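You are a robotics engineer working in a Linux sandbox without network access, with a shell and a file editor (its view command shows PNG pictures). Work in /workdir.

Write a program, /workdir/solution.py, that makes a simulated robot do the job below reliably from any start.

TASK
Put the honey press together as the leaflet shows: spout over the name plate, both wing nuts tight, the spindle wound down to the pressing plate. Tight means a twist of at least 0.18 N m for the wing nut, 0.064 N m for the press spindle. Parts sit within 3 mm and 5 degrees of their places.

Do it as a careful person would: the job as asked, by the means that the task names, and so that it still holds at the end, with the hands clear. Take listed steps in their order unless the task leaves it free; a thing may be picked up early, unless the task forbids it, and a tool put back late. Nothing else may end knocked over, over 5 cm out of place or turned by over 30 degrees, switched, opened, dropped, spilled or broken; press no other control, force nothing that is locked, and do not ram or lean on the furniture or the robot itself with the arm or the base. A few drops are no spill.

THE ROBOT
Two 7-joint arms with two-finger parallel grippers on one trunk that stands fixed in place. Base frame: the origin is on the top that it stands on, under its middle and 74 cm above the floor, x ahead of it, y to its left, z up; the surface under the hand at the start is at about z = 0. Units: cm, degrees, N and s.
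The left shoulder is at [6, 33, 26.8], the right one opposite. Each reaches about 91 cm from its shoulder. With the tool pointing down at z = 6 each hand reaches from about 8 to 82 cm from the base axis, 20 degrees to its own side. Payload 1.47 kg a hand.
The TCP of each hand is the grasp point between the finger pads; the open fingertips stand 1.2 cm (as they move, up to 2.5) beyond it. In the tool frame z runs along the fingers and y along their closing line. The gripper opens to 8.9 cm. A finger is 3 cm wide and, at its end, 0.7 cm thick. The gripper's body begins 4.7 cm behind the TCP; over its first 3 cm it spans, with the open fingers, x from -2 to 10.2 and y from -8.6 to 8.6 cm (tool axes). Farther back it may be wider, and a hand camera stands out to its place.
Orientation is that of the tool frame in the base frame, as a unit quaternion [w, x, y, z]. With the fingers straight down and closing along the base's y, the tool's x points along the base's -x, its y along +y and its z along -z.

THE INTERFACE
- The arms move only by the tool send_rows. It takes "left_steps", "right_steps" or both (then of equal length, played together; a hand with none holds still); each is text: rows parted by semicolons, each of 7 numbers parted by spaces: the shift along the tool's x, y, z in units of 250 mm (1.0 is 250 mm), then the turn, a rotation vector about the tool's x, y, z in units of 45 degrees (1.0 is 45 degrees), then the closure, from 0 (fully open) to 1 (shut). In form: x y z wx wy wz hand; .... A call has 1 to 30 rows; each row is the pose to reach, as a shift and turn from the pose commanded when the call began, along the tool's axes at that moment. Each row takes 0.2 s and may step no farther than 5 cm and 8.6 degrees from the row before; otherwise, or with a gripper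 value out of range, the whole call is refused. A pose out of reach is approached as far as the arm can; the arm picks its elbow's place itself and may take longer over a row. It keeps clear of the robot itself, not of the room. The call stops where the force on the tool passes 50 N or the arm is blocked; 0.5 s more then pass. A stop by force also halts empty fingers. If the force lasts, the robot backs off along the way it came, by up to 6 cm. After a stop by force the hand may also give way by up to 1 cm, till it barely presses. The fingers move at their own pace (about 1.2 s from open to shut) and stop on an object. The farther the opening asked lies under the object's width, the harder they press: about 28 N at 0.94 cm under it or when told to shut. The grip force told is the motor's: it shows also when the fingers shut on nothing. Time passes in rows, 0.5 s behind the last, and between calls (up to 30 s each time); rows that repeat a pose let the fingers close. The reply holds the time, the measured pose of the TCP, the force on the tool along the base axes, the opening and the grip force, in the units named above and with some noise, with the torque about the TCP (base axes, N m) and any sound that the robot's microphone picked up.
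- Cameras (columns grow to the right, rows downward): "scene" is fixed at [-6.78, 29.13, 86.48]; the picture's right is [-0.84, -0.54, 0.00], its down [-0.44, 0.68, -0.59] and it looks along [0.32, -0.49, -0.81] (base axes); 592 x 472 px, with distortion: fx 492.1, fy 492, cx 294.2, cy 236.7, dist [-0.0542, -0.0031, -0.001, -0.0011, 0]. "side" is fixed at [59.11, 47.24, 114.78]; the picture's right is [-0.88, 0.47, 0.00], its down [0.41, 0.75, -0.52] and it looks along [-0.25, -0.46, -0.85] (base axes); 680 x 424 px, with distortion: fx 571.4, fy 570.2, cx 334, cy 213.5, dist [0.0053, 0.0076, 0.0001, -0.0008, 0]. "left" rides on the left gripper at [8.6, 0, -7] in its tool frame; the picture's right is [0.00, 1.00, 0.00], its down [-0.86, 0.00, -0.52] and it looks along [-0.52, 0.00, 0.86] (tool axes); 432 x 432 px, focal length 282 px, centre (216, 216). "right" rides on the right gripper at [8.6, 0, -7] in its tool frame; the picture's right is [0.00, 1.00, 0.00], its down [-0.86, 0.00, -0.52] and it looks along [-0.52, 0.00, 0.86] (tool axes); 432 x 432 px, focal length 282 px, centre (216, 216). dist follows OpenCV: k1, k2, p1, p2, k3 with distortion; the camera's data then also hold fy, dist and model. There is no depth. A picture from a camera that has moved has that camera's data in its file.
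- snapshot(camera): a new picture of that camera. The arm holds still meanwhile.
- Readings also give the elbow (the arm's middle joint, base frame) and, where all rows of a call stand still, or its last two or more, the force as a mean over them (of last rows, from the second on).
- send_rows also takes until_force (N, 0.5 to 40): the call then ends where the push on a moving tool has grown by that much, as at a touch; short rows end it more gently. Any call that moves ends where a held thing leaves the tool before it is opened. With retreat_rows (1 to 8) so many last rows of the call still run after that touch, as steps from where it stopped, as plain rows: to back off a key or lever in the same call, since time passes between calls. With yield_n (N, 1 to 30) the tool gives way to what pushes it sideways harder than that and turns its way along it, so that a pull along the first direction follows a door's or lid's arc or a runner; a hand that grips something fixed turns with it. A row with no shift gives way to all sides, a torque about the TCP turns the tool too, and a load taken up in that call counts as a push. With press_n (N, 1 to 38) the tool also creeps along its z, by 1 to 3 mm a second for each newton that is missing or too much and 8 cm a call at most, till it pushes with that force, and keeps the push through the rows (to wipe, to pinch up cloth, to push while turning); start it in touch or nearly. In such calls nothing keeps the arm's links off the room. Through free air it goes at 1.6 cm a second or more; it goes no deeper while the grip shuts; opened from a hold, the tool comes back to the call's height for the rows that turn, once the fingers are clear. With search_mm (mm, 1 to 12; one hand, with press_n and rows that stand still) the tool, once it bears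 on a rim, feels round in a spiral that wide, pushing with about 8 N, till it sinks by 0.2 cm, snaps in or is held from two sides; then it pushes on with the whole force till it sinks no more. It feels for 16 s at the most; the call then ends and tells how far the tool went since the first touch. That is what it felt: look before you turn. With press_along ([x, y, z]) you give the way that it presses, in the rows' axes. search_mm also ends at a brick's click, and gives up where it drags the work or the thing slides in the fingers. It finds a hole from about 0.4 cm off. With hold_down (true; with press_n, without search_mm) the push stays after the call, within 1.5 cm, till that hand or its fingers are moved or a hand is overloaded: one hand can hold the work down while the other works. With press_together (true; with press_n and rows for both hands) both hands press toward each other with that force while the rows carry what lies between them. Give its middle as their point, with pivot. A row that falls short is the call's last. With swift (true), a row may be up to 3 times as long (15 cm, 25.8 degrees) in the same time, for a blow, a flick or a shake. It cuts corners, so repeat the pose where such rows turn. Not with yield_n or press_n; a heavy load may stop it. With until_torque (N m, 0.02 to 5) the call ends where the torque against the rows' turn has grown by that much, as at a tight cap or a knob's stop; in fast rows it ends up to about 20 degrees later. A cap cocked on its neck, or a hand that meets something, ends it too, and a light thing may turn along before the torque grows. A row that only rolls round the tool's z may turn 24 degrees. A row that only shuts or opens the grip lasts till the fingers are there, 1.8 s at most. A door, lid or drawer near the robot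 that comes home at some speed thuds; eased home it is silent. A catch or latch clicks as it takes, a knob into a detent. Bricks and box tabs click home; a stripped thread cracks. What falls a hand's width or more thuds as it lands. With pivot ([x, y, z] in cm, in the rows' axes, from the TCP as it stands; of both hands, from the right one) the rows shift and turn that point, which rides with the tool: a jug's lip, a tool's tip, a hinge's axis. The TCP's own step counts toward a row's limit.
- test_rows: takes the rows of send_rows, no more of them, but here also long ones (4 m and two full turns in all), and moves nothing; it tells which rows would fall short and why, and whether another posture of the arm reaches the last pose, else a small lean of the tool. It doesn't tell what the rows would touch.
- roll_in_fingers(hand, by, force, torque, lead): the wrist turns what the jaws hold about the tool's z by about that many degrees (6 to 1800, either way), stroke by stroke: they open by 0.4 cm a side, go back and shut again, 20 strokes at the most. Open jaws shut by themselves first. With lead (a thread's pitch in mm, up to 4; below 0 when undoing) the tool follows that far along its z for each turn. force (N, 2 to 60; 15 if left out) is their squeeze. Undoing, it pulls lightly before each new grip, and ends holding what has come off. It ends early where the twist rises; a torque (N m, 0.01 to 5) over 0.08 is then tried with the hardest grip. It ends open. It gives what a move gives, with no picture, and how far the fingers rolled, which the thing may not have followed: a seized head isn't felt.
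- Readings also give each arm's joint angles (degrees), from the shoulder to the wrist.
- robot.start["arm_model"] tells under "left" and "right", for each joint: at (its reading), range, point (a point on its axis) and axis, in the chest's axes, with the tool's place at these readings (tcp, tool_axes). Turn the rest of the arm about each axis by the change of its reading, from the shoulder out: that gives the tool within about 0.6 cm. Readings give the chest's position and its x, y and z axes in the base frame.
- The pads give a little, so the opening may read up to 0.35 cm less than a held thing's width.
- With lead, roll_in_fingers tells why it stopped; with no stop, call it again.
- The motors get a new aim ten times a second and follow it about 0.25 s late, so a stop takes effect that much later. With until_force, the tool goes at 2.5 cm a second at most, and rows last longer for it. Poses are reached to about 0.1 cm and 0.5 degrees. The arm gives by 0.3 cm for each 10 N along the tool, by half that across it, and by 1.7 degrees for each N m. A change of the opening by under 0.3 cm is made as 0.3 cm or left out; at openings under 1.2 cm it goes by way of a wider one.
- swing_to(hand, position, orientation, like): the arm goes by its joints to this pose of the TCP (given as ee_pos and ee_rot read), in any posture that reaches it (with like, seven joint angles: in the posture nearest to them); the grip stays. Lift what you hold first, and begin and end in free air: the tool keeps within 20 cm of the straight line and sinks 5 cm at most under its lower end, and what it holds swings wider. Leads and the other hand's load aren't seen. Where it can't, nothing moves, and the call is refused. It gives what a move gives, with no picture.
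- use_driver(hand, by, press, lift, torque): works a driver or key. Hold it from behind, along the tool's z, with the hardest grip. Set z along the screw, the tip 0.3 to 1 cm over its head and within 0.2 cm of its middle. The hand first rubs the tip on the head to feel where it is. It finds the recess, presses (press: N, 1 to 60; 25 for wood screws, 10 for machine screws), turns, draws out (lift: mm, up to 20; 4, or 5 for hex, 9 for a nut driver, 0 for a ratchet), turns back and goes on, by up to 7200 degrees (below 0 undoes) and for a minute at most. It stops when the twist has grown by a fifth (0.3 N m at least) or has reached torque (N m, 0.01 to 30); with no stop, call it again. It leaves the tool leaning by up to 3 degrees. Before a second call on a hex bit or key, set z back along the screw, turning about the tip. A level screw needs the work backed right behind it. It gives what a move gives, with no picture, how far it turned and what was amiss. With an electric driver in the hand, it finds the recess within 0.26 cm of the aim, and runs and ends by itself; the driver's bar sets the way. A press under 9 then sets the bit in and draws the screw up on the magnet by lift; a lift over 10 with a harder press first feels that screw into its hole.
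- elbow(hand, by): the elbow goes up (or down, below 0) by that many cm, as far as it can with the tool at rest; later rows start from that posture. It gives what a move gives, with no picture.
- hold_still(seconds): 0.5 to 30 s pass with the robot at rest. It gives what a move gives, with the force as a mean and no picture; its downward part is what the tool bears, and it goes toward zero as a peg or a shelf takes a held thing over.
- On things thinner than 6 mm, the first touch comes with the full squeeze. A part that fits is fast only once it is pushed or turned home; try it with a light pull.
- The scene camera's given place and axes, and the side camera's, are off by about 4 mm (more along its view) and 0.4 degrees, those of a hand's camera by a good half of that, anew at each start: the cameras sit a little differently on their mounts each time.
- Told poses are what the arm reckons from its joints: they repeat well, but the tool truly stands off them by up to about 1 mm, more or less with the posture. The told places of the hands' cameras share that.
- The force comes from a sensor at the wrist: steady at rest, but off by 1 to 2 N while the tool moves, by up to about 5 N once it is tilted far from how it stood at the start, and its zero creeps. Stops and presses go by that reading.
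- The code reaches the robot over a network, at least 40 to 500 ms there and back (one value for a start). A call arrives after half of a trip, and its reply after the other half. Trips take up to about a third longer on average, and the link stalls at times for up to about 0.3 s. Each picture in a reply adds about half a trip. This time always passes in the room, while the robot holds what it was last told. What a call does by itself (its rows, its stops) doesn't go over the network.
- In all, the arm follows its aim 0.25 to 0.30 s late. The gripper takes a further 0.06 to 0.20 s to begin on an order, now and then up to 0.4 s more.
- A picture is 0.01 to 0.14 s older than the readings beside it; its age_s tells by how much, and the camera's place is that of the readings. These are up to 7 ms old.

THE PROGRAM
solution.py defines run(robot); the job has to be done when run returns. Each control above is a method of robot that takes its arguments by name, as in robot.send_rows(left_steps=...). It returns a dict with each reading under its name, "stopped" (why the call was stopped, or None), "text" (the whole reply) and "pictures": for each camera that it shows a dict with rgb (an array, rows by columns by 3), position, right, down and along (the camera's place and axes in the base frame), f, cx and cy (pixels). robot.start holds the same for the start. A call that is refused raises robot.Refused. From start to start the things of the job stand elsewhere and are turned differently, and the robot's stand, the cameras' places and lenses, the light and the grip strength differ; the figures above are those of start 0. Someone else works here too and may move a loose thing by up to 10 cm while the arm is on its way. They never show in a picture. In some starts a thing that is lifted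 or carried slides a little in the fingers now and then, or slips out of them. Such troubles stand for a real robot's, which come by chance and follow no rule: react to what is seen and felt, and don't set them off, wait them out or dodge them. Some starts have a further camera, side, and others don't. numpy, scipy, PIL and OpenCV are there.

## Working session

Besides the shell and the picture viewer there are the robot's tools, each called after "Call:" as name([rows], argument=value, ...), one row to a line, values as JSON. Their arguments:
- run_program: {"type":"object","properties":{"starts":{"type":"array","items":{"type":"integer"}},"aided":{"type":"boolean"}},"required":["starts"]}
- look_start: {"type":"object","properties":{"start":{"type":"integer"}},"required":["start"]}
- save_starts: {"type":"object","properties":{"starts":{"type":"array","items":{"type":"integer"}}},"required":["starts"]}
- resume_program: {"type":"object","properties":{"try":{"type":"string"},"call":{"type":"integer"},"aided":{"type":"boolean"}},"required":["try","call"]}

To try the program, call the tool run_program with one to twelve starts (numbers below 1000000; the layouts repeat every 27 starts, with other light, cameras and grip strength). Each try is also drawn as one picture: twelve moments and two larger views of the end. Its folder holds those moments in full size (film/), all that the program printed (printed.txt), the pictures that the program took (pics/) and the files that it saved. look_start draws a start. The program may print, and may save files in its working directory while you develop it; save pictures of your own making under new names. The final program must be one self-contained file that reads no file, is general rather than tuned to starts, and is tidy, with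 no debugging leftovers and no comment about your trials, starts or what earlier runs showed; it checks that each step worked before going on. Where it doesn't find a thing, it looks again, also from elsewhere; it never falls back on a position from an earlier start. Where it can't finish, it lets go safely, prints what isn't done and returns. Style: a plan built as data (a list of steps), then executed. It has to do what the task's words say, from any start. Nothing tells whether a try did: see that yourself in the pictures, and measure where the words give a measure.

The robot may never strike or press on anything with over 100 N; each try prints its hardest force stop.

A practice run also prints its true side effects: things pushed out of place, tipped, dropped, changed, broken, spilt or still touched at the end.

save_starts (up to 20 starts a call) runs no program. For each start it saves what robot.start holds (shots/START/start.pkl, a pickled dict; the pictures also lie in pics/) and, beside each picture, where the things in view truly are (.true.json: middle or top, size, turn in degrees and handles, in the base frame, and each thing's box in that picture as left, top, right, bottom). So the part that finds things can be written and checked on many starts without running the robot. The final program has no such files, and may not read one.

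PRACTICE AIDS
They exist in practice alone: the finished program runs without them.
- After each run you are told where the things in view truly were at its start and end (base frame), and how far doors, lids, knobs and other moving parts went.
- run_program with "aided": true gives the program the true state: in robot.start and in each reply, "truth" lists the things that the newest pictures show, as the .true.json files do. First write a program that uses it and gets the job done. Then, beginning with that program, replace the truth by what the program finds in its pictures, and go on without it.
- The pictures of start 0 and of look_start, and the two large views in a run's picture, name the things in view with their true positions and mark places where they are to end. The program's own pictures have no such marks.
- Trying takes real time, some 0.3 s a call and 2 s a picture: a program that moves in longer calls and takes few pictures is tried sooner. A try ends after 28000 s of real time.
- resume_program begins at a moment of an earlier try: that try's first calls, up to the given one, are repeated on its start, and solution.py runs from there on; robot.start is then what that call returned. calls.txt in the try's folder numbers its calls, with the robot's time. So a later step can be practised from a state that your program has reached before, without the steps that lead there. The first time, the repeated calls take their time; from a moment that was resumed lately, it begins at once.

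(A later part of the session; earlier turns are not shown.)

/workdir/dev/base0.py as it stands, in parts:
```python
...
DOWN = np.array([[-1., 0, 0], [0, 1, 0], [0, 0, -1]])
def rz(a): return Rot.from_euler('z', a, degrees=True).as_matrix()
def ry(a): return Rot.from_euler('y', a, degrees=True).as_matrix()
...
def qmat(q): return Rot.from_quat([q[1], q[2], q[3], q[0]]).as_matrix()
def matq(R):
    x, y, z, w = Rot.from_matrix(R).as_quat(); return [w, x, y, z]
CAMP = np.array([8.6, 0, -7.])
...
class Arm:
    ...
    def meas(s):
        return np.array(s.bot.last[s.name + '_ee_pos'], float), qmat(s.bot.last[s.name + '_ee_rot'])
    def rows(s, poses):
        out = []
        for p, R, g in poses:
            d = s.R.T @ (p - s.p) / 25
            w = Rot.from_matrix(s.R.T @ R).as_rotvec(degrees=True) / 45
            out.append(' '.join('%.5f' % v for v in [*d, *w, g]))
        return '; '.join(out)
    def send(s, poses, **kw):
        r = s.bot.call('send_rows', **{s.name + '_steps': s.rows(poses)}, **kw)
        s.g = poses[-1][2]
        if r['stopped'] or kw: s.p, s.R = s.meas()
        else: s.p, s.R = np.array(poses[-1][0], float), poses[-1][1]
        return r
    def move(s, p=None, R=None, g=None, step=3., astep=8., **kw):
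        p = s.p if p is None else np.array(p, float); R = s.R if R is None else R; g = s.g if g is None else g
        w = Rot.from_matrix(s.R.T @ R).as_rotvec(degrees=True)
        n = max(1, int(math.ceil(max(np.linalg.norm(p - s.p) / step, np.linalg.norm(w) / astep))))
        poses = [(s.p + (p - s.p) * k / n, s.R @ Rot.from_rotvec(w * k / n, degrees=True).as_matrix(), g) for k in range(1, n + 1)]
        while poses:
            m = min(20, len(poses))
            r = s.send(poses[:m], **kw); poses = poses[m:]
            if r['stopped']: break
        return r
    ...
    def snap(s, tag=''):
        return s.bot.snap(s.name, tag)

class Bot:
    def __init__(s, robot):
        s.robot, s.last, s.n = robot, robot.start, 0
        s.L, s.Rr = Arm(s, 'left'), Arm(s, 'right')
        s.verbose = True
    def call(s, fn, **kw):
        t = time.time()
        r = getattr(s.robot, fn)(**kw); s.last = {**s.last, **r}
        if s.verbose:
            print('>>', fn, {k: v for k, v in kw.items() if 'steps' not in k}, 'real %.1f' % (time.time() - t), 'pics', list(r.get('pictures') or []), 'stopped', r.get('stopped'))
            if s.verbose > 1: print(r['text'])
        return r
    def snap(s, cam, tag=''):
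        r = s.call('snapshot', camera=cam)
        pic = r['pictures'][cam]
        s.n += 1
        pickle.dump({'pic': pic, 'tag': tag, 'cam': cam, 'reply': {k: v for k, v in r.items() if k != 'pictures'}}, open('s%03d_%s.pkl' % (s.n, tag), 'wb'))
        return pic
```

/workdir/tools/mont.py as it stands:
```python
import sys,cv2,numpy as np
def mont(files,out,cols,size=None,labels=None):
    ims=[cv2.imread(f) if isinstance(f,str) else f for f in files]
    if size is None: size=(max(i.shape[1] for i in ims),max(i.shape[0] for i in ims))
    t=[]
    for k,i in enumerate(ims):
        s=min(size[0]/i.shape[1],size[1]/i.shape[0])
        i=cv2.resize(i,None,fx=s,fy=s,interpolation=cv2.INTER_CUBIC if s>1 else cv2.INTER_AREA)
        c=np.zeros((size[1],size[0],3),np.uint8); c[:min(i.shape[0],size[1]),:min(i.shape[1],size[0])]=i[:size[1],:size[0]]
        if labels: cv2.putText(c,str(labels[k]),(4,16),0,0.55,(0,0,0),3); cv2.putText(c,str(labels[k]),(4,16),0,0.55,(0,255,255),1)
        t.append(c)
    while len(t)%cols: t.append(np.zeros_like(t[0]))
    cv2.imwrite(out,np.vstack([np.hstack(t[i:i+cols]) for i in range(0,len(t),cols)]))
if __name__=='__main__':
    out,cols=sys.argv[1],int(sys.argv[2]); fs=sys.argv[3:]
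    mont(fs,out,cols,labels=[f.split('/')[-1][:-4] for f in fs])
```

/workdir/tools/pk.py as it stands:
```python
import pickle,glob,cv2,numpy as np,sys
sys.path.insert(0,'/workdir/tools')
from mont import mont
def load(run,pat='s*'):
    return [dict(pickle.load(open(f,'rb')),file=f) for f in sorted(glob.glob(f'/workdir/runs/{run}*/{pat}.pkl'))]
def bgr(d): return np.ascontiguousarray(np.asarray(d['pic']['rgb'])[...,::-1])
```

```bash
cd /workdir; python3 -c "
import sys; sys.path.insert(0,'tools')
from pk import *
D=load('004')
print(D[4]['reply']['text'])
print(D[4]['reply'].keys())
for d in D:
    r=d['reply']; c=d['cam']
    if c in('left','right'): print(d['tag'],c,d['pic']['position'],d['pic']['along'],d['pic']['age_s'])
"; sed -n 1,40p runs/004_start0/calls.txt | tr '\n' ';'
```

```text
taken
dict_keys(['stopped', 'text', 'taken', 'truth'])
nut left [28.95  8.31 12.8 ] [ 5.163e-01  7.000e-04 -8.565e-01] 0.03
nut left [36.09 15.7  15.38] [ 0.0019 -0.5138 -0.858 ] 0.016
nut left [36.18  8.43 17.24] [-0.0021  0.0017 -1.    ] 0.014
nut left [35.76 21.33 28.73] [ 0.0223 -0.807  -0.5901] 0.038
bar left [34.45  7.   36.16] [ 0.4993  0.0515 -0.8649] 0.02
bar left [43.8   7.45 35.12] [ 0.1785  0.0396 -0.9832] 0.035
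pan left [19.56 19.27 31.53] [ 0.1701 -0.4825 -0.8592] 0.027
pan left [19.47  9.34 33.97] [ 0.1761  0.0413 -0.9835] 0.042
spin left [19.41  5.08 31.13] [ 0.1775 -0.2327 -0.9562] 0.043
spin left [17.68 -0.34 41.26] [ 0.181  -0.2356 -0.9548] 0.027
frame right [ 17.48 -10.52  29.73] [ 0.5153  0.0022 -0.857 ] 0.026
frame right [ 32.86 -10.6   34.03] [ 0.0029  0.0036 -1.    ] 0.042
post right [ 25.76 -18.53  27.1 ] [ 0.5113  0.0012 -0.8594] 0.04
post right [ 21.59 -18.55  21.35] [ 0.8742  0.0009 -0.4855] 0.014
post right [ 15.39 -16.89  23.1 ] [ 0.7321  0.264  -0.628 ] 0.039
basket right [ 16.19 -36.8   23.22] [ 5.143e-01  2.000e-04 -8.577e-01] 0.029
basket right [ 26.54 -36.75  26.07] [ 5.0e-04 -2.2e-03 -1.0e+00] 0.016
plate right [ 29.71 -33.11  17.05] [ 0.5149  0.001  -0.8573] 0.012
plate right [ 38.38 -33.14  19.46] [ 3.1e-03 -2.0e-04 -1.0e+00] 0.012
rest right [ 46.04 -13.51  34.07] [ 0.0028  0.0016 -1.    ] 0.024
hand left [30.69 31.4  54.53] [-0.0093 -0.9709  0.2391] 0.017
hand left [30.72 31.42 54.52] [-0.0085 -0.9709  0.2393] 0.04
hand left [30.72 31.42 54.52] [-0.0085 -0.9709  0.2392] 0.033
shut right [ 34.96 -28.53  42.07] [-0.0018  0.5174 -0.8557] 0.031
hand left [30.72 31.43 54.52] [-0.0085 -0.9709  0.2392] 0.022
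1 1.5 s send_rows;2 3.3 s send_rows;3 4.3 s send_rows;4 5.6 s send_rows;5 7.8 s send_rows;6 8.0 s snapshot;7 10.2 s send_rows;8 14.2 s send_rows;9 16.3 s send_rows;10 16.5 s snapshot;11 19.6 s send_rows;12 21.7 s send_rows;13 23.8 s send_rows;14 24.0 s snapshot;15 26.2 s send_rows;16 28.9 s send_rows;17 29.9 s send_rows;18 30.1 s snapshot;19 32.1 s send_rows;20 35.3 s send_rows;21 37.0 s send_rows;22 37.2 s snapshot;23 39.0 s send_rows;24 40.5 s send_rows;25 42.5 s send_rows;26 42.7 s snapshot;27 44.9 s send_rows;28 48.0 s send_rows;29 49.8 s send_rows;30 50.0 s snapshot;31 51.9 s send_rows;32 53.4 s send_rows;33 55.4 s send_rows;34 55.6 s snapshot;35 57.5 s send_rows;36 59.4 s send_rows;37 61.3 s send_rows;38 61.5 s snapshot;39 63.7 s send_rows;40 64.7 s send_rows;
```

```bash
cd /workdir
python3 - <<'E'
import re
s=open('/workdir/dev/base0.py').read()
s=s.replace("""        if r['stopped'] or kw: s.p, s.R = s.meas()
        else: s.p, s.R = np.array(poses[-1][0], float), poses[-1][1]
""","""        pm, Rm = s.meas()
        off = np.linalg.norm(pm - poses[-1][0]) > 0.5 or np.degrees(Rot.from_matrix(Rm.T @ poses[-1][1]).magnitude()) > 2
        if off and not kw: print('SHORT', pm, poses[-1][0], r['text'].split('chest')[0].split('right_elbow')[1])
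        if r['stopped'] or off or kw: s.p, s.R = s.meas()
        else: s.p, s.R = np.array(poses[-1][0], float), poses[-1][1]
        r['off'] = off
        s.bot.log.append((s.name, s.p.copy(), s.R.copy(), r[s.name + '_joint angles'], pm, Rm))
""").replace("if r['stopped']: break","if r['stopped'] or r['off']: break").replace("s.verbose = True","s.verbose = True; s.log = []")
s=s.replace("'reply': {k: v for k, v in r.items() if k != 'pictures'}","'reply': {k: v for k, v in s.last.items() if k != 'pictures'}")
open('/workdir/dev/base0.py','w').write(s)
E
cat > dev/ex3.py <<'E'
def run(robot):
    b = Bot(robot); b.verbose = 0
    L, R = b.L, b.Rr
    def show(r):
        print({k: v for k, v in r.items() if k not in ('pictures', 'truth', 'text') and not k.startswith(('left_', 'right_', 'chest'))}); print(r['text'])
    def test(A, poses):
        try: show(robot.test_rows(**{A.name + '_steps': A.rows(poses)}))
        except robot.Refused as e: print('refused', e)
    L.move([35, 25, 35], DOWN)
    test(R, [(np.array([30, -20, 30.]), DOWN, 0), (np.array([16, -28, 20.]), DOWN, 0), (np.array([16, -28, 3.]), DOWN, 0)])
    test(R, [(np.array([40, 20, 30.]), DOWN, 0), (np.array([90, 0, 20.]), DOWN, 0)])
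    test(R, [(np.array([40, -20, 30.]), rz(90) @ DOWN, 0), (np.array([40, -20, 30.]), rz(179) @ DOWN, 0)])
    test(R, [(np.array([40, -20, 30.]), rz(-90) @ DOWN, 0), (np.array([40, -20, 30.]), rz(-179) @ DOWN, 0)])
    test(L, [(np.array([30, 0, 30.]), rz(0) @ DOWN, 0), (np.array([11.3, -23.4, 30.]), rz(0) @ DOWN, 0), (np.array([11.3, -23.4, 3.]), rz(0) @ DOWN, 0)])
    def walk(A, p, Rm, n):
        p0, R0 = A.p.copy(), A.R.copy(); w = Rot.from_matrix(R0.T @ Rm).as_rotvec()
        for k in range(1, n + 1):
            r = A.move(p0 + (np.array(p) - p0) * k / n, R0 @ Rot.from_rotvec(w * k / n).as_matrix())
            print(A.name, np.round(A.p, 1), r[A.name + '_joint angles'], r[A.name + '_elbow'])
            if r['off']: break
    walk(R, [33, -18, 28], DOWN, 2)
    walk(R, [33, -18, 28], DOWN, 1)
    walk(R, [33, -18, 28], rz(120) @ DOWN, 4)
    walk(R, [33, -18, 28], rz(240) @ DOWN, 4)
    walk(R, [33, -18, 28], rz(330) @ DOWN, 3)
    walk(R, [33, -18, 28], rz(200) @ DOWN, 2)
    walk(R, [33, -18, 28], rz(90) @ DOWN, 2)
    walk(R, [33, -18, 28], rz(0) @ DOWN, 2)
    walk(R, [33, -18, 28], rz(-60) @ DOWN, 3)
    walk(R, [33, -18, 28], rz(0) @ DOWN, 1)
    walk(R, [40, 5, 28], DOWN, 3)
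    walk(R, [25, -30, 28], DOWN, 3)
    try:
        show(robot.swing_to(hand='right', position=[33, -18, 28], orientation=matq(rz(90) @ DOWN), like=[30, -20, 0, 110, 0, 90, 0]))
    except robot.Refused as e: print('refused', e)
    r = b.call('hold_still', seconds=0.5); R.p, R.R = R.meas()
    walk(R, [33, -18, 29], R.R, 1)
    walk(R, [33, -10, 29], R.R, 2)
    pickle.dump(b.log, open('log.pkl', 'wb'))
    # gripper shape
    r = robot.swing_to(hand='right', position=[35, -12, 30], orientation=matq(DOWN)); b.last.update(r); R.p, R.R = R.meas()
    Rm = rz(-90) @ ry(-58.8) @ DOWN
    r = robot.swing_to(hand='left', position=list(np.array([35, 22, 40.]) - Rm @ CAMP), orientation=matq(Rm)); b.last.update(r); L.p, L.R = L.meas()
    print(r['text'])
    L.snap('hand')
    R.move(g=1); b.call('hold_still', seconds=0.5); L.snap('hand')
    R.move(R=rz(90) @ DOWN)
    for g in (1, .8, .6, .4, .2, 0):
        r = R.move(g=g); r = b.call('hold_still', seconds=0.5); print(g, r['right_gripper_width'], r['right_grasp_force']); L.snap('hand'); R.snap('own')
E
cat dev/base0.py dev/ex3.py > solution.py
```

```text
(no output)
```

Call:
run_program(starts=[0])

```text
start 0: the program ran to its end; ended at 88 s after 68 calls; force stops 0; side effects: none; picture: runs/005_start0/film.png
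truly, at the start (base frame, cm): drip pan middle [20.1, 10.4, 1.5], turned 114.0 degrees; comb basket middle [26.6, -36.8, 4.0], turned 175.0 degrees; pressing plate middle [38.5, -33.1, 2.4], turned -133.0 degrees; cross bar middle [44.2, 7.6, 1.2], turned 81.0 degrees; wing nut middle [36.3, 8.3, 0.9], turned -5.0 degrees; wing nut middle [38.0, -23.3, 0.9], turned -21.0 degrees; press spindle middle [18.7, -15.6, 1.7], turned 1.0 degrees; honey press leaflet middle [61.2, -9.3, 13.3], turned -89.0 degrees; spindle rest middle [46.2, -13.5, 2.0], turned -90.0 degrees; honey press frame middle [33.0, -10.5, 8.0], turned -90.0 degrees; feed lid middle [41.5, 39.0, 5.0], turned 90.0 degrees; cone strainer middle [27.0, 39.5, 4.0], turned -90.0 degrees
truly, at the end (base frame, cm): drip pan middle [20.1, 10.4, 1.5], turned 114.0 degrees; comb basket middle [26.6, -36.8, 4.0], turned 175.0 degrees; pressing plate middle [38.5, -33.1, 2.4], turned -133.0 degrees; cross bar middle [44.2, 7.6, 1.2], turned 81.0 degrees; wing nut middle [36.3, 8.3, 0.9], turned -5.0 degrees; wing nut middle [38.0, -23.3, 0.9], turned -21.0 degrees; press spindle middle [18.7, -15.6, 1.7], turned 1.0 degrees; honey press frame middle [33.0, -10.5, 8.0], turned -90.0 degrees; spindle rest middle [46.2, -13.5, 2.0], turned -90.0 degrees; honey press leaflet middle [61.2, -9.3, 13.3], turned -89.0 degrees
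right joints allow a turn about the tool's z of: [10.0, -360.0]

right [36.9 -5.  28. ] [-59.2, -67.2, 61.5, 115.2, 56.2, 103.4, 175.3] [-3.39, -8.33, 40.49]
right [ 33.  -13.3  28. ] [-50.4, -68.9, 51.6, 130.3, 48.5, 102.0, 167.0] [-7.49, -10.2, 40.39]
right [ 29.  -21.7  28. ] [-46.8, -72.7, 40.6, 141.6, 39.6, 102.4, 157.3] [-9.79, -11.11, 39.28]
right [ 25. -30.  28.] [-46.8, -74.6, 28.2, 149.6, 27.8, 101.5, 147.6] [-10.71, -11.61, 39.09]
{'stopped': None, 'time': 48.1, 'stops so far': 1}
time: 48.1
left_ee_pos: [34.97, 25.02, 34.99]
left_ee_rot: [0.0, 0.0, 1.0, 0.0]
left_force: [0.2, 0.1, 0.3]
left_ft_torque: [0.0, 0.03, 0.0]
left_gripper_width: 8.88
left_grasp_force: 0.1
left_joint angles: [21.5, -34.5, -4.2, 127.7, -2.4, 86.7, -161.9]
left_elbow: [-5.3, 37.9, 53.89]
right_ee_pos: [32.99, -17.95, 28.01]
right_ee_rot: [-0.001, 0.708, -0.706, -0.001]
right_force: [-0.2, -0.2, -0.6]
right_ft_torque: [0.02, -0.03, 0.01]
right_gripper_width: 8.88
right_grasp_force: 0.1
right_joint angles: [-52.4, -68.6, 48.3, 134.0, 45.2, 101.1, 70.6]
right_elbow: [-6.8, -10.0, 40.79]
chest position: [-0.0, 0.01, 26.8]
chest axes: [[1.0, 0.0, 0.0], [0.0, 1.0, 0.0], [0.0, 0.0, 1.0]]
stops so far: 1
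right [ 33. -18.  29.] [-52.7, -67.8, 47.3, 132.7, 44.3, 101.9, 70.9] [-6.59, -10.22, 41.2]
right [ 33. -14.  29.] [-52.0, -68.8, 50.4, 129.1, 47.7, 103.5, 76.0] [-6.89, -9.9, 40.49]
right [ 33. -10.  29.] [-51.3, -68.7, 53.4, 125.1, 50.4, 104.2, 81.4] [-7.1, -9.88, 40.3]
time: 62.9
left_ee_pos: [34.98, 11.55, 43.74]
left_ee_rot: [0.346, 0.617, 0.616, -0.347]
left_force: [-0.1, 0.2, -0.2]
left_ft_torque: [-0.04, -0.01, 0.0]
left_gripper_width: 8.88
left_grasp_force: 0.0
left_joint angles: [-13.6, -37.6, 9.7, 132.8, 64.0, 92.8, 81.8]
left_elbow: [-7.21, 28.89, 53.19]
right_ee_pos: [31.82, -14.63, 36.73]
right_ee_rot: [-0.03, 0.573, 0.816, 0.066]
right_force: [-0.4, 0.1, 0.1]
right_ft_torque: [-0.03, -0.07, -0.02]
right_gripper_width: 8.88
right_grasp_force: 0.0
right_joint angles: [20.5, -35.9, 6.9, 127.0, 10.7, 83.8, -84.3]
right_elbow: [-6.31, -36.9, 53.61]
chest position: [-0.0, 0.01, 26.8]
chest axes: [[1.0, 0.0, 0.0], [0.0, 1.0, 0.0], [0.0, 0.0, 1.0]]
hardest press of base, trunk or arm so far: 36 N
stops so far: 2
SHORT [ 31.92 -14.73  36.75] [ 31.83 -14.62  36.72] : [-5.51, -37.08, 54.0]
right joints allow a turn about the tool's z of: [350.0, -160.0]
the right forearm leant on something, up to 32 N

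1 0.0 22.4
0.8 1.81 0.1
0.6 3.59 0.0
0.4 5.27 0.0
0.2 7.08 0.1
0 8.88 0.1
```

```bash
cd /workdir; cat runs/005_start0/printed.txt | cut -c1-700
```

```text
{'stopped': None, 'right hand would fall short': "row 2, 3 (row 2: the arm would meet the robot's body; short by 9.0 cm and 0.0 degrees; no clear posture reaches the last pose from here; it does with the tool turned by [-30.0, 0.0, 0.0] degrees about the base axes)"}
right hand would fall short: row 2, 3 (row 2: the arm would meet the robot's body; short by 9.0 cm and 0.0 degrees; no clear posture reaches the last pose from here; it does with the tool turned by [-30.0, 0.0, 0.0] degrees about the base axes)
{'stopped': None, 'right hand would fall short': 'row 1, 2 (row 1: joint 7 at its end (1 is at the shoulder); short by 18.4 cm and 1.0 degrees; no clear posture reaches the last pose from here)'}
right hand would fall short: row 1, 2 (row 1: joint 7 at its end (1 is at the shoulder); short by 18.4 cm and 1.0 degrees; no clear posture reaches the last pose from here)
{'stopped': None, 'every row is in reach': ''}
every row is in reach
{'stopped': None, 'right hand would fall short': "row 1, 2 (row 1: the arm would meet the robot's body; short by 5.3 cm and 34.0 degrees; another posture of the arm reaches the last pose)"}
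right hand would fall short: row 1, 2 (row 1: the arm would meet the robot's body; short by 5.3 cm and 34.0 degrees; another posture of the arm reaches the last pose)
{'stopped': None, 'left hand would fall short': 'row 2, 3 (row 2: the arm would meet the other arm; short by 9.8 cm and 0.0 degrees; no clear posture reaches the last pose from here)'}
left hand would fall short: row 2, 3 (row 2: the arm would meet the other arm; short by 9.8 cm and 0.0 degrees; no clear posture reaches the last pose from here)
right [ 38.7 -25.8  29.8] [-46.6, -43.1, 43.0, 130.6, 27.9, 84.2, 164.8] [-3.19, -18.0, 50.81]
right [ 33. -18.  28.] [-44.6, -61.7, 47.3, 135.1, 40.4, 94.6, 166.8] [-8.5, -13.29, 43.8]
right [ 33. -18.  28.] [-44.6, -61.4, 47.2, 135.1, 40.4, 94.6, 166.8] [-8.4, -13.39, 43.98]
right [ 33. -18.  28.] [-37.5, -55.2, 45.1, 135.8, 35.6, 89.6, 142.0] [-9.11, -16.7, 46.62]
right [ 33. -18.  28.] [-30.9, -50.2, 42.3, 136.4, 31.3, 86.0, 116.8] [-9.39, -19.71, 48.51]
right [ 33. -18.  28.] [-23.0, -45.5, 38.2, 137.1, 26.4, 82.4, 92.1] [-9.31, -22.99, 50.28]
right [ 33. -18.  28.] [-15.1, -41.7, 33.3, 137.6, 21.6, 79.9, 67.1] [-8.9, -26.0, 51.6]
right [ 33. -18.  28.] [-7.1, -39.0, 27.7, 138.0, 17.4, 78.0, 41.3] [-8.42, -28.7, 52.5]
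right [ 33. -18.  28.] [-0.6, -36.8, 23.1, 138.0, 13.8, 77.1, 15.0] [-7.6, -30.82, 53.18]
right [ 33. -18.  28.] [6.9, -35.5, 17.5, 138.4, 10.2, 75.9, -11.3] [-6.99, -33.0, 53.64]
right [ 33. -18.  28.] [14.1, -34.3, 11.8, 138.5, 6.9, 75.4, -37.9] [-6.08, -34.9, 53.89]
right [ 33. -18.  28.] [21.1, -33.8, 6.3, 138.6, 3.6, 75.0, -64.7] [-5.41, -36.79, 54.1]
SHORT [ 33.08 -18.05  28.04] [ 33. -18.  28.] : [-5.29, -36.99, 54.08]
right joints allow a turn about the tool's z of: [300.0, -170.0]
the right forearm leant on something, up to 31 N

right [ 33.1 -18.   28. ] [21.8, -33.7, 5.7, 138.6, 3.2, 74.9, -86.0] [-5.29, -36.99, 54.08]
right [ 33. -18.  28.] [11.9, -34.5, 13.4, 138.3, 7.8, 75.7, -44.6] [-6.29, -34.4, 53.9]
right [ 33. -18.  28.] [0.8, -36.6, 22.2, 138.1, 13.1, 76.7, -4.0] [-7.61, -31.22, 53.19]
right [ 33. -18.  28.] [-11.7, -40.3, 30.9, 137.7, 19.8, 79.1, 44.1] [-8.7, -27.18, 52.09]
right [ 33. -18.  28.] [-26.3, -47.5, 39.8, 136.9, 28.5, 83.9, 90.0] [-9.39, -21.58, 49.59]
right [ 33. -18.  28.] [-37.3, -55.3, 45.0, 136.0, 35.6, 89.5, 127.0] [-9.2, -16.68, 46.59]
right [ 33. -18.  28.] [-46.9, -63.4, 47.7, 134.8, 41.7, 96.3, 165.1] [-7.99, -12.4, 43.09]
SHORT [ 33.02 -17.97  28.01] [ 33. -18.  28.] : [-6.39, -9.5, 40.2]
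right hand out of reach, approached as far as the arm can: row 3 (row 3: the arm would meet the robot's body; short by 0.0 cm and 5.0 degrees)
right joints allow a turn about the tool's z of: [0.0, -360.0]

right [ 33. -18.  28.] [-53.8, -69.8, 48.4, 133.8, 46.1, 102.3, 175.3] [-6.39, -9.5, 40.2]
right [ 33. -18.  28.] [-53.4, -69.7, 48.4, 133.9, 45.8, 101.9, 160.0] [-6.5, -9.61, 40.21]
right [ 35.3 -10.3  28. ] [-54.4, -66.4, 56.6, 123.9, 51.0, 101.3, 170.3] [-5.4, -9.58, 41.19]
SHORT [36.93 -4.97 27.95] [37.66666667 -2.66666667 28.        ] : [-3.39, -8.33, 40.49]
right hand out of reach, approached as far as the arm can: row 3 (row 3: the arm would meet the robot's body; short by 2.5 cm and 0.0 degrees)
right joints allow a turn about the tool's z of: [10.0, -360.0]

right [36.9 -5.  28. ] [-59.2, -67.2, 61.5, 115.2, 56.2, 103.4, 175.3] [-3.39, -8.33, 40.49]
right [ 33.  -13.3  28. ] [-50.4, -68.9, 51.6, 130.3, 48.5, 102.0, 167.0] [-7.49, -10.2, 40.39]
right [ 29.  -21.7  28. ] [-46.8, -72.7, 40.6, 141.6, 39.6, 102.4, 157.3] [-9.79, -11.11, 39.28]
right [ 25. -30.  28.] [-46.8, -74.6, 28.2, 149.6, 27.8, 101.5, 147.6] [-10.71, -11.61, 39.09]
{'stopped': None, 'time': 48.1, 'stops so far': 1}
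time: 48.1
left_ee_pos: [34.97, 25.02, 34.99]
left_ee_rot: [0.0, 0.0, 1.0, 0.0]
left_force: [0.2, 0.1, 0.3]
left_ft_torque: [0.0, 0.03, 0.0]
left_gripper_width: 8.88
left_grasp_force: 0.1
left_joint angles: [21.5, -34.5, -4.2, 127.7, -2.4, 86.7, -161.9]
left_elbow: [-5.3, 37.9, 53.89]
right_ee_pos: [32.99, -17.95, 28.01]
right_ee_rot: [-0.001, 0.708, -0.706, -0.001]
right_force: [-0.2, -0.2, -0.6]
right_ft_torque: [0.02, -0.03, 0.01]
right_gripper_width: 8.88
right_grasp_force: 0.1
right_joint angles: [-52.4, -68.6, 48.3, 134.0, 45.2, 101.1, 70.6]
right_elbow: [-6.8, -10.0, 40.79]
chest position: [-0.0, 0.01, 26.8]
chest axes: [[1.0, 0.0, 0.0], [0.0, 1.0, 0.0], [0.0, 0.0, 1.0]]
stops so far: 1
right [ 33. -18.  29.] [-52.7, -67.8, 47.3, 132.7, 44.3, 101.9, 70.9] [-6.59, -10.22, 41.2]
right [ 33. -14.  29.] [-52.0, -68.8, 50.4, 129.1, 47.7, 103.5, 76.0] [-6.89, -9.9, 40.49]
right [ 33. -10.  29.] [-51.3, -68.7, 53.4, 125.1, 50.4, 104.2, 81.4] [-7.1, -9.88, 40.3]
time: 62.9
left_ee_pos: [34.98, 11.55, 43.74]
left_ee_rot: [0.346, 0.617, 0.616, -0.347]
left_force: [-0.1, 0.2, -0.2]
left_ft_torque: [-0.04, -0.01, 0.0]
left_gripper_width: 8.88
left_grasp_force: 0.0
left_joint angles: [-13.6, -37.6, 9.7, 132.8, 64.0, 92.8, 81.8]
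left_elbow: [-7.21, 28.89, 53.19]
right_ee_pos: [31.82, -14.63, 36.73]
right_ee_rot: [-0.03, 0.573, 0.816, 0.066]
right_force: [-0.4, 0.1, 0.1]
right_ft_torque: [-0.03, -0.07, -0.02]
right_gripper_width: 8.88
right_grasp_force: 0.0
right_joint angles: [20.5, -35.9, 6.9, 127.0, 10.7, 83.8, -84.3]
right_elbow: [-6.31, -36.9, 53.61]
chest position: [-0.0, 0.01, 26.8]
chest axes: [[1.0, 0.0, 0.0], [0.0, 1.0, 0.0], [0.0, 0.0, 1.0]]
hardest press of base, trunk or arm so far: 36 N
stops so far: 2
SHORT [ 31.92 -14.73  36.75] [ 31.83 -14.62  36.72] : [-5.51, -37.08, 54.0]
right joints allow a turn about the tool's z of: [350.0, -160.0]
the right forearm leant on something, up to 32 N

1 0.0 22.4
0.8 1.81 0.1
0.6 3.59 0.0
0.4 5.27 0.0
0.2 7.08 0.1
0 8.88 0.1
```

```bash
cd /workdir
cat > dev/kin0.py <<'E'
import numpy as np
from scipy.spatial.transform import Rotation as Rot
# offsets and twists of the seven links
OFF = np.array([[0,0,0],[0,0,0],[0,-29.3,0],[5.25,0,0],[7.75,-34.25,0],[0,0,0],[7.6,9.7,0]],float)
TW = [0,-90,90,90,90,90,-90]
SIGN = {'right': np.ones(7), 'left': np.array([-1,1,-1,1,-1,1,-1.])}
BASE = {'right': np.array([6,-33,26.8]), 'left': np.array([6,33,26.8])}
def frames(name,q,tool=17.2,yaw=0):
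    q=np.atleast_2d(q)*SIGN[name]; n=len(q)
    R=np.tile(np.eye(3),(n,1,1)); p=np.tile(BASE[name],(n,1)); Rs=[];ps=[]
    for i in range(7):
        p=p+R@OFF[i]
        R=R@Rot.from_euler('x',TW[i],degrees=True).as_matrix()@Rot.from_euler('z',q[:,i:i+1],degrees=True).as_matrix()
        Rs.append(R);ps.append(p)
    Rs.append(R@Rot.from_euler('z',yaw,degrees=True).as_matrix()); ps.append(p+R[:,:,2]*tool)
    return np.stack(Rs,1),np.stack(ps,1)
E
python3 -c "
import sys,pickle; sys.path.insert(0,'dev'); sys.path.insert(0,'tools')
from kin0 import *
np.set_printoptions(precision=2,suppress=True)
s=pickle.load(open('shots/0/start.pkl','rb'))
for n in ('right','left'):
    m=s['arm_model'][n]; R,p=frames(n,m['at'])
    print(p[0]-[0,0,26.8]); print(np.array(m['point']),m['tcp']); print(R[0,:7,:,2]*SIGN[n][:,None]-m['axis']); print(R[0,7],m['tool_axes'])
"
```

```text
[[  6.   -33.     0.  ]
 [  6.   -33.     0.  ]
 [ -1.55 -21.35  25.8 ]
 [  3.34 -22.1   27.57]
 [ 20.97 -16.18  57.35]
 [ 20.97 -16.18  57.35]
 [ 33.25 -16.16  58.44]
 [ 47.66 -17.36  49.14]]
[[  6.   -33.     0.  ]
 [  6.   -33.     0.  ]
 [ -1.55 -21.35  25.81]
 [  3.34 -22.1   27.57]
 [ 37.23 -31.1   29.43]
 [ 37.23 -31.1   29.43]
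 [ 44.44 -33.6   19.76]] [44.5, -33.6, 4.78]
[[ 0.    0.    0.  ]
 [-0.    0.    0.  ]
 [-0.    0.   -0.  ]
 [-0.52 -1.81  0.67]
 [-0.26  0.4   0.89]
 [-0.32  0.05 -0.12]
 [ 0.83 -0.07  0.46]]
[[-0.52 -0.17  0.84]
 [-0.41  0.91 -0.07]
 [-0.75 -0.38 -0.54]] [[-1.0, 0.0018, -0.0035], [0.0018, 1.0, -0.0003], [0.0035, -0.0003, -1.0]]
[[ 6.   33.    0.  ]
 [ 6.   33.    0.  ]
 [ 7.38 32.28 29.26]
 [11.69 29.29 28.98]
 [35.91 12.7  48.25]
 [35.91 12.7  48.25]
 [46.03  5.74 47.22]
 [56.42 -1.4  35.52]]
[[ 6.   33.    0.  ]
 [ 6.   33.    0.  ]
 [ 7.38 32.27 29.26]
 [11.69 29.29 28.98]
 [39.71  9.85 20.58]
 [39.71  9.85 20.58]
 [45.94  5.51 10.89]] [45.95, 5.51, -4.09]
[[-0.   -0.    0.  ]
 [-0.    0.    0.  ]
 [-0.   -0.    0.  ]
 [-1.14 -1.65  0.01]
 [-0.04  0.02 -0.8 ]
 [-0.    0.    0.  ]
 [-0.6   0.42 -0.32]]
[[-0.78  0.14  0.6 ]
 [-0.15  0.9  -0.42]
 [-0.6  -0.42 -0.68]] [[-1.0, 0.0, -0.0001], [0.0, 1.0, -0.0001], [0.0001, -0.0001, -1.0]]
```

```bash
cd /workdir; python3 -c "
import sys,pickle,numpy as np
from scipy.spatial.transform import Rotation as Rot
np.set_printoptions(precision=3,suppress=True)
for st in (0,7):
  s=pickle.load(open(f'shots/{st}/start.pkl','rb'))
  for n in ('right','left'):
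    m=s['arm_model'][n]; P=np.array(m['point']+[m['tcp']]); A=np.array(m['axis']); T=np.array(m['tool_axes'])
    for i in range(7):
        R=Rot.from_rotvec(A[i]*-m['at'][i],degrees=True).as_matrix()
        P[i+1:]=(P[i+1:]-P[i])@R.T+P[i]; A[i+1:]=A[i+1:]@R.T; T=T@R.T
    print(n); print(np.c_[P[:7],A]); print(P[7],T.ravel())
"
```

```text
right
[[  6.    -33.      0.      0.      0.      1.   ]
 [  6.    -33.      0.      0.      1.      0.   ]
 [  6.003 -33.     29.307   0.      0.      1.   ]
 [ 11.254 -33.     29.298   0.      1.     -0.   ]
 [  3.504 -32.999  63.546   0.      0.      1.   ]
 [  3.504 -32.999  63.546   0.      1.     -0.   ]
 [ -4.094 -33.002  73.243   0.     -0.      1.   ]]
[ -4.085 -33.007  88.223] [-1.  0.  0. -0. -1. -0.  0. -0.  1.]
left
[[ 6.    33.     0.     0.     0.    -1.   ]
 [ 6.    33.     0.     0.     1.     0.   ]
 [ 6.002 32.995 29.302 -0.     0.    -1.   ]
 [11.25  32.997 29.299  0.     1.    -0.   ]
 [ 3.499 32.999 63.555 -0.    -0.    -1.   ]
 [ 3.499 32.999 63.555 -0.     1.    -0.   ]
 [-4.092 32.998 73.247 -0.    -0.    -1.   ]]
[-4.082 32.998 88.227] [-1.  0.  0. -0. -1.  0.  0.  0.  1.]
right
[[  6.    -33.      0.      0.      0.      1.   ]
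 [  6.    -33.      0.     -0.      1.      0.   ]
 [  6.007 -32.997  29.308   0.     -0.      1.   ]
 [ 11.252 -32.998  29.302  -0.      1.      0.   ]
 [  3.509 -32.996  63.555   0.     -0.      1.   ]
 [  3.509 -32.996  63.555  -0.      1.     -0.   ]
 [ -4.089 -33.001  73.259   0.     -0.      1.   ]]
[ -4.086 -32.997  88.239] [-1. -0.  0.  0. -1. -0.  0. -0.  1.]
left
[[ 6.    33.     0.     0.     0.    -1.   ]
 [ 6.    33.     0.     0.     1.     0.   ]
 [ 5.997 33.    29.302 -0.     0.    -1.   ]
 [11.252 32.999 29.305 -0.     1.    -0.   ]
 [ 3.506 33.005 63.555  0.    -0.    -1.   ]
 [ 3.506 33.005 63.555 -0.     1.     0.   ]
 [-4.096 33.002 73.251 -0.     0.    -1.   ]]
[-4.102 32.998 88.231] [-1. -0.  0.  0. -1. -0.  0. -0.  1.]
```

```bash
cd /workdir; cat > dev/kin0.py <<'E'
import numpy as np, cv2
from scipy.spatial.transform import Rotation as Rot
OFF = np.array([[0,0,0],[0,0,0],[0,0,29.3],[5.25,0,0],[-7.75,0,34.25],[0,0,0],[-7.6,0,9.7],[0,0,14.98]],float)
SIGN = {'right': np.ones(7), 'left': np.array([-1,1,-1,1,-1,1,-1.])}
BASE = {'right': np.array([6,-33,26.8]), 'left': np.array([6,33,26.8])}
def frames(name,q):
    q=np.atleast_2d(q)*SIGN[name]; n=len(q)
    R=np.tile(np.eye(3),(n,1,1)); p=np.tile(BASE[name],(n,1)); Rs=[];ps=[]
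    for i in range(7):
        p=p+R@OFF[i]
        R=R@Rot.from_euler('zy'[i%2],q[:,i:i+1],degrees=True).as_matrix()
        Rs.append(R);ps.append(p)
    Rs.append(R@np.diag([-1.,-1,1])); ps.append(p+R@OFF[7])
    return np.stack(Rs,1),np.stack(ps,1)
def proj(pic,P):
    P=np.atleast_2d(P)-pic['position']
    x,y,z=P@pic['right'],P@pic['down'],P@pic['along']
    x=x/z;y=y/z
    if 'dist' in pic:
        k1,k2,p1,p2,k3=pic['dist']; r=x*x+y*y; k=1+k1*r+k2*r*r+k3*r**3
        x,y=x*k+2*p1*x*y+p2*(r+2*x*x),y*k+p1*(r+2*y*y)+2*p2*x*y
    return np.c_[x*pic['f']+pic['cx'],y*pic.get('fy',pic['f'])+pic['cy']],z
# link, from, to, radius
CAPS=[(0,(0,0,-26),(0,0,-8),4.8),(0,(0,2,0),(0,-3,0),5.5),
 (1,(0,-9,0),(0,-9,6),5.),(1,(0,-9,6),(0,0,19),4.8),
 (2,(0,0,-8),(5.25,0,0),4.8),(2,(5.25,-2,0),(5.25,3,0),5.),
 (3,(0,9,0),(-7,9,7),4.6),(3,(-7,9,7),(-7.75,0,19),4.6),
 (4,(0,0,-15),(0,-5,-3),4.5),(4,(0,-5,0),(0,0,0),4.5),
 (5,(0,0,0),(-7.6,0,0),4.5),(5,(-7.6,0,-2),(-7.6,0,5),4.3)]
def draw(im,pic,name,q,sc,caps=None,mirror=1):
    R,p=frames(name,q); R,p=R[0],p[0]
    for l,a,b,r in caps or CAPS:
        m=np.array([1,mirror,1]); P=np.array([p[l]+R[l]@(m*a),p[l]+R[l]@(m*b)])
        uv,z=proj(pic,P)
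        if z.min()<5: continue
        mask=np.zeros(im.shape[:2],np.uint8)
        for t in np.linspace(0,1,12):
            u,zz=proj(pic,P[0]*(1-t)+P[1]*t)
            d=np.linalg.norm(P[0]*(1-t)+P[1]*t-pic['position'])
            if abs(u).max()<3000: cv2.circle(mask,tuple(int(v) for v in u[0]*sc),int(r*pic['f']/zz[0]*sc),255,-1)
        c,_=cv2.findContours(mask,cv2.RETR_EXTERNAL,cv2.CHAIN_APPROX_SIMPLE)
        cv2.drawContours(im,c,-1,[(255,0,0),(0,160,0),(0,0,255),(255,0,255),(0,140,255),(128,128,0),(0,0,0),(0,0,0)][l],1)
E
cat > tmp/o.py <<'E'
import sys,pickle; sys.path.insert(0,'dev'); sys.path.insert(0,'tools')
from kin0 import *
from mont import mont
ims=[]
for st,c in [(1,'scene'),(0,'side'),(14,'scene'),(3,'scene'),(24,'scene'),(26,'scene')]:
    s=pickle.load(open(f'shots/{st}/start.pkl','rb')); pic=s['pictures'][c]
    im=cv2.resize(pic['rgb'][...,::-1],None,fx=1.5,fy=1.5,interpolation=cv2.INTER_CUBIC)
    im=(255*(im/255.)**2).astype(np.uint8)
    for n in('left','right'): draw(im,pic,n,s[n+'_joint angles'],1.5)
    ims.append(im)
mont(ims[:4],'tmp/a.png',2,(890,710))
E
python3 tmp/o.py
```

```text
(no output)
```

View /workdir/tmp/a.png

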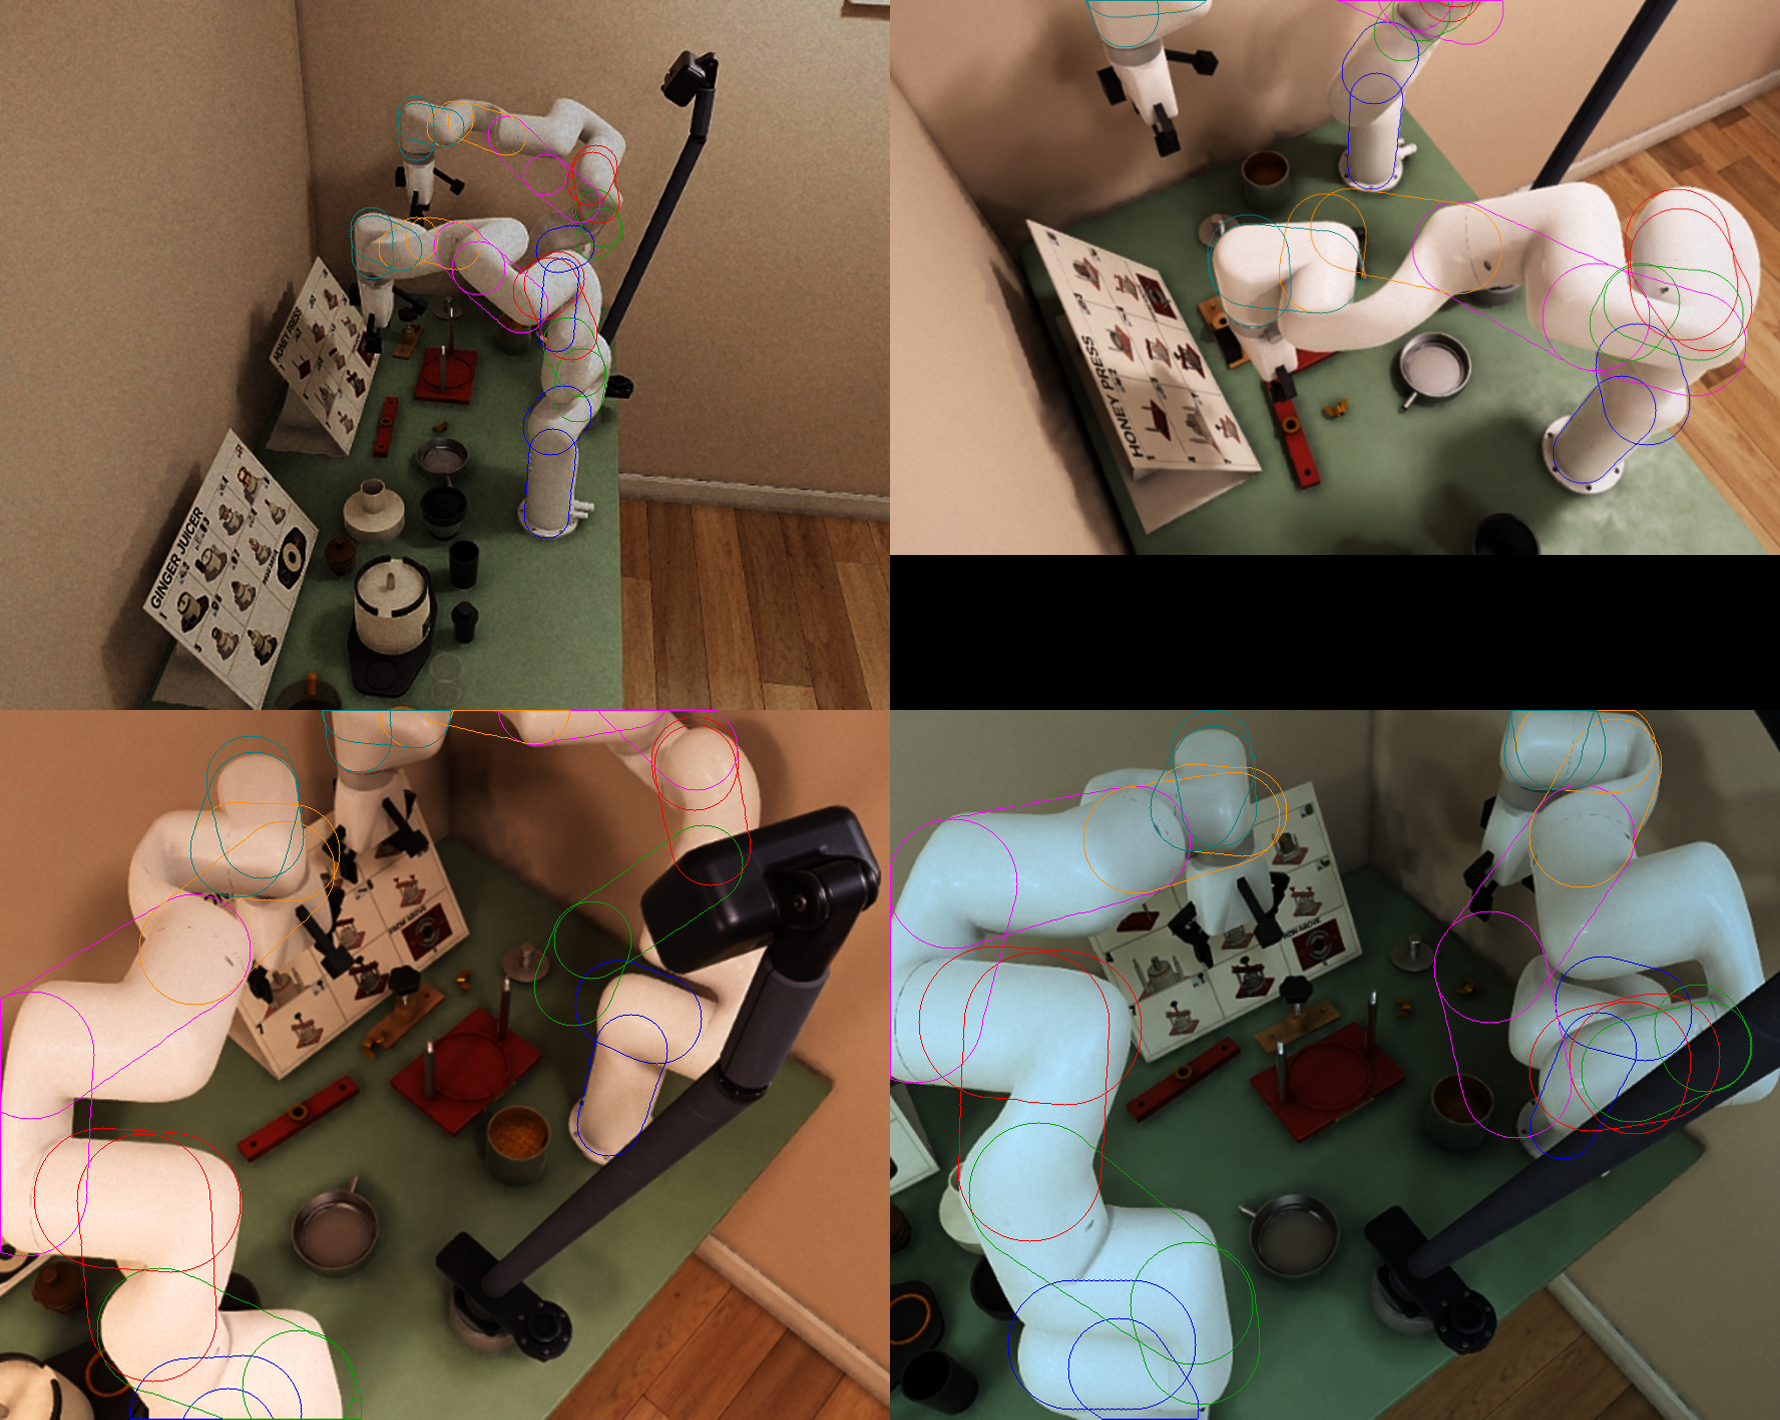

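```bash
cd /workdir; python3 - <<'E'
s=open('dev/kin0.py').read()
a=s.index('CAPS=['); b=s.index('def draw')
s=s[:a]+'''CAPS=[(0,(0,0,-26),(0,0,-3),4.8),(0,(0,-1.5,0),(0,5,0),5.3),
 (1,(0,8,0),(0,8,12),4.8),(1,(0,8,12.5),(0,0,12.5),5.),(1,(0,0,12),(0,0,19),4.7),
 (2,(0,0,-9),(5.25,0,0),4.7),(2,(5.25,1,0),(5.25,-5,0),4.8),
 (3,(0,-7.5,0),(-7.75,-7.5,9),4.2),(3,(-7.75,-7,9.5),(-7.75,0,9.5),4.5),(3,(-7.75,0,9),(-7.75,0,18),4.3),
 (4,(0,0,-16),(0,-6.5,-7),3.7),(4,(0,-6.5,-7),(0,-6.5,0),3.7),
 (5,(0,-3,0),(0,1.5,0),4.2),(5,(0,0,0),(-7.6,0,0),4.2),(5,(-7.6,0,-1),(-7.6,0,9),4.)]
'''+s[b:]
s=s.replace("caps=None,mirror=1):","caps=None):\n    mirror=1 if name=='right' else -1")
open('dev/kin0.py','w').write(s)
E
python3 tmp/o.py
cat > tmp/o2.py <<'E'
import sys,pickle; sys.path.insert(0,'dev'); sys.path.insert(0,'tools')
from kin0 import *
from pk import *
from base0 import qmat
D=load('005'); ims=[]
for i in (0,1,2,6,8,12):
    d=D[i]; pic=d['pic']; r=d['reply']; p=np.array(r['right_ee_pos']); R=qmat(r['right_ee_rot'])
    # resample on the tool plane that faces the camera
    v=R.T@(p-pic['position']); ax=0 if abs(v[1])>abs(v[0]) else 1
    S=24; u,z=np.meshgrid(np.arange(-12*S,12*S)/S,np.arange(-21*S,4*S)/S)
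    P=np.zeros(u.shape+(3,)); P[...,ax]=u; P[...,2]=z
    uv,_=proj(pic,P.reshape(-1,3)@R.T+p); uv=uv.reshape(u.shape+(2,)).astype(np.float32)
    im=cv2.remap(bgr(d),uv[...,0]-.5,uv[...,1]-.5,cv2.INTER_CUBIC); im=(255*(im/255.)**2).astype(np.uint8)
    for k in range(-12,12,2): cv2.line(im,((k+12)*S,0),((k+12)*S,2000),(0,0,255) if k==0 else (0,200,255),1); cv2.putText(im,str(k),((k+12)*S+2,595),0,.4,(0,0,255))
    for k in range(-20,4,2): cv2.line(im,(0,(k+21)*S),(2000,(k+21)*S),(0,0,255) if k==0 else (0,200,255),1); cv2.putText(im,str(k),(2,(k+21)*S-2),0,.4,(0,0,255))
    ims.append(im); print(i,ax,v.round(1),r['right_gripper_width'])
mont(ims,'tmp/b.png',3)
E
python3 tmp/o2.py
```

```text
0 1 [-33.5 -15.4  -2.1] 8.88
1 1 [-33.5 -15.4  -2.1] 0.0
2 0 [-25.5 -26.9  -1.7] 0.0
6 0 [-25.5 -26.9  -1.7] 3.59
8 0 [-25.5 -26.9  -1.7] 5.27
12 0 [-25.5 -26.9  -1.6] 8.88
```

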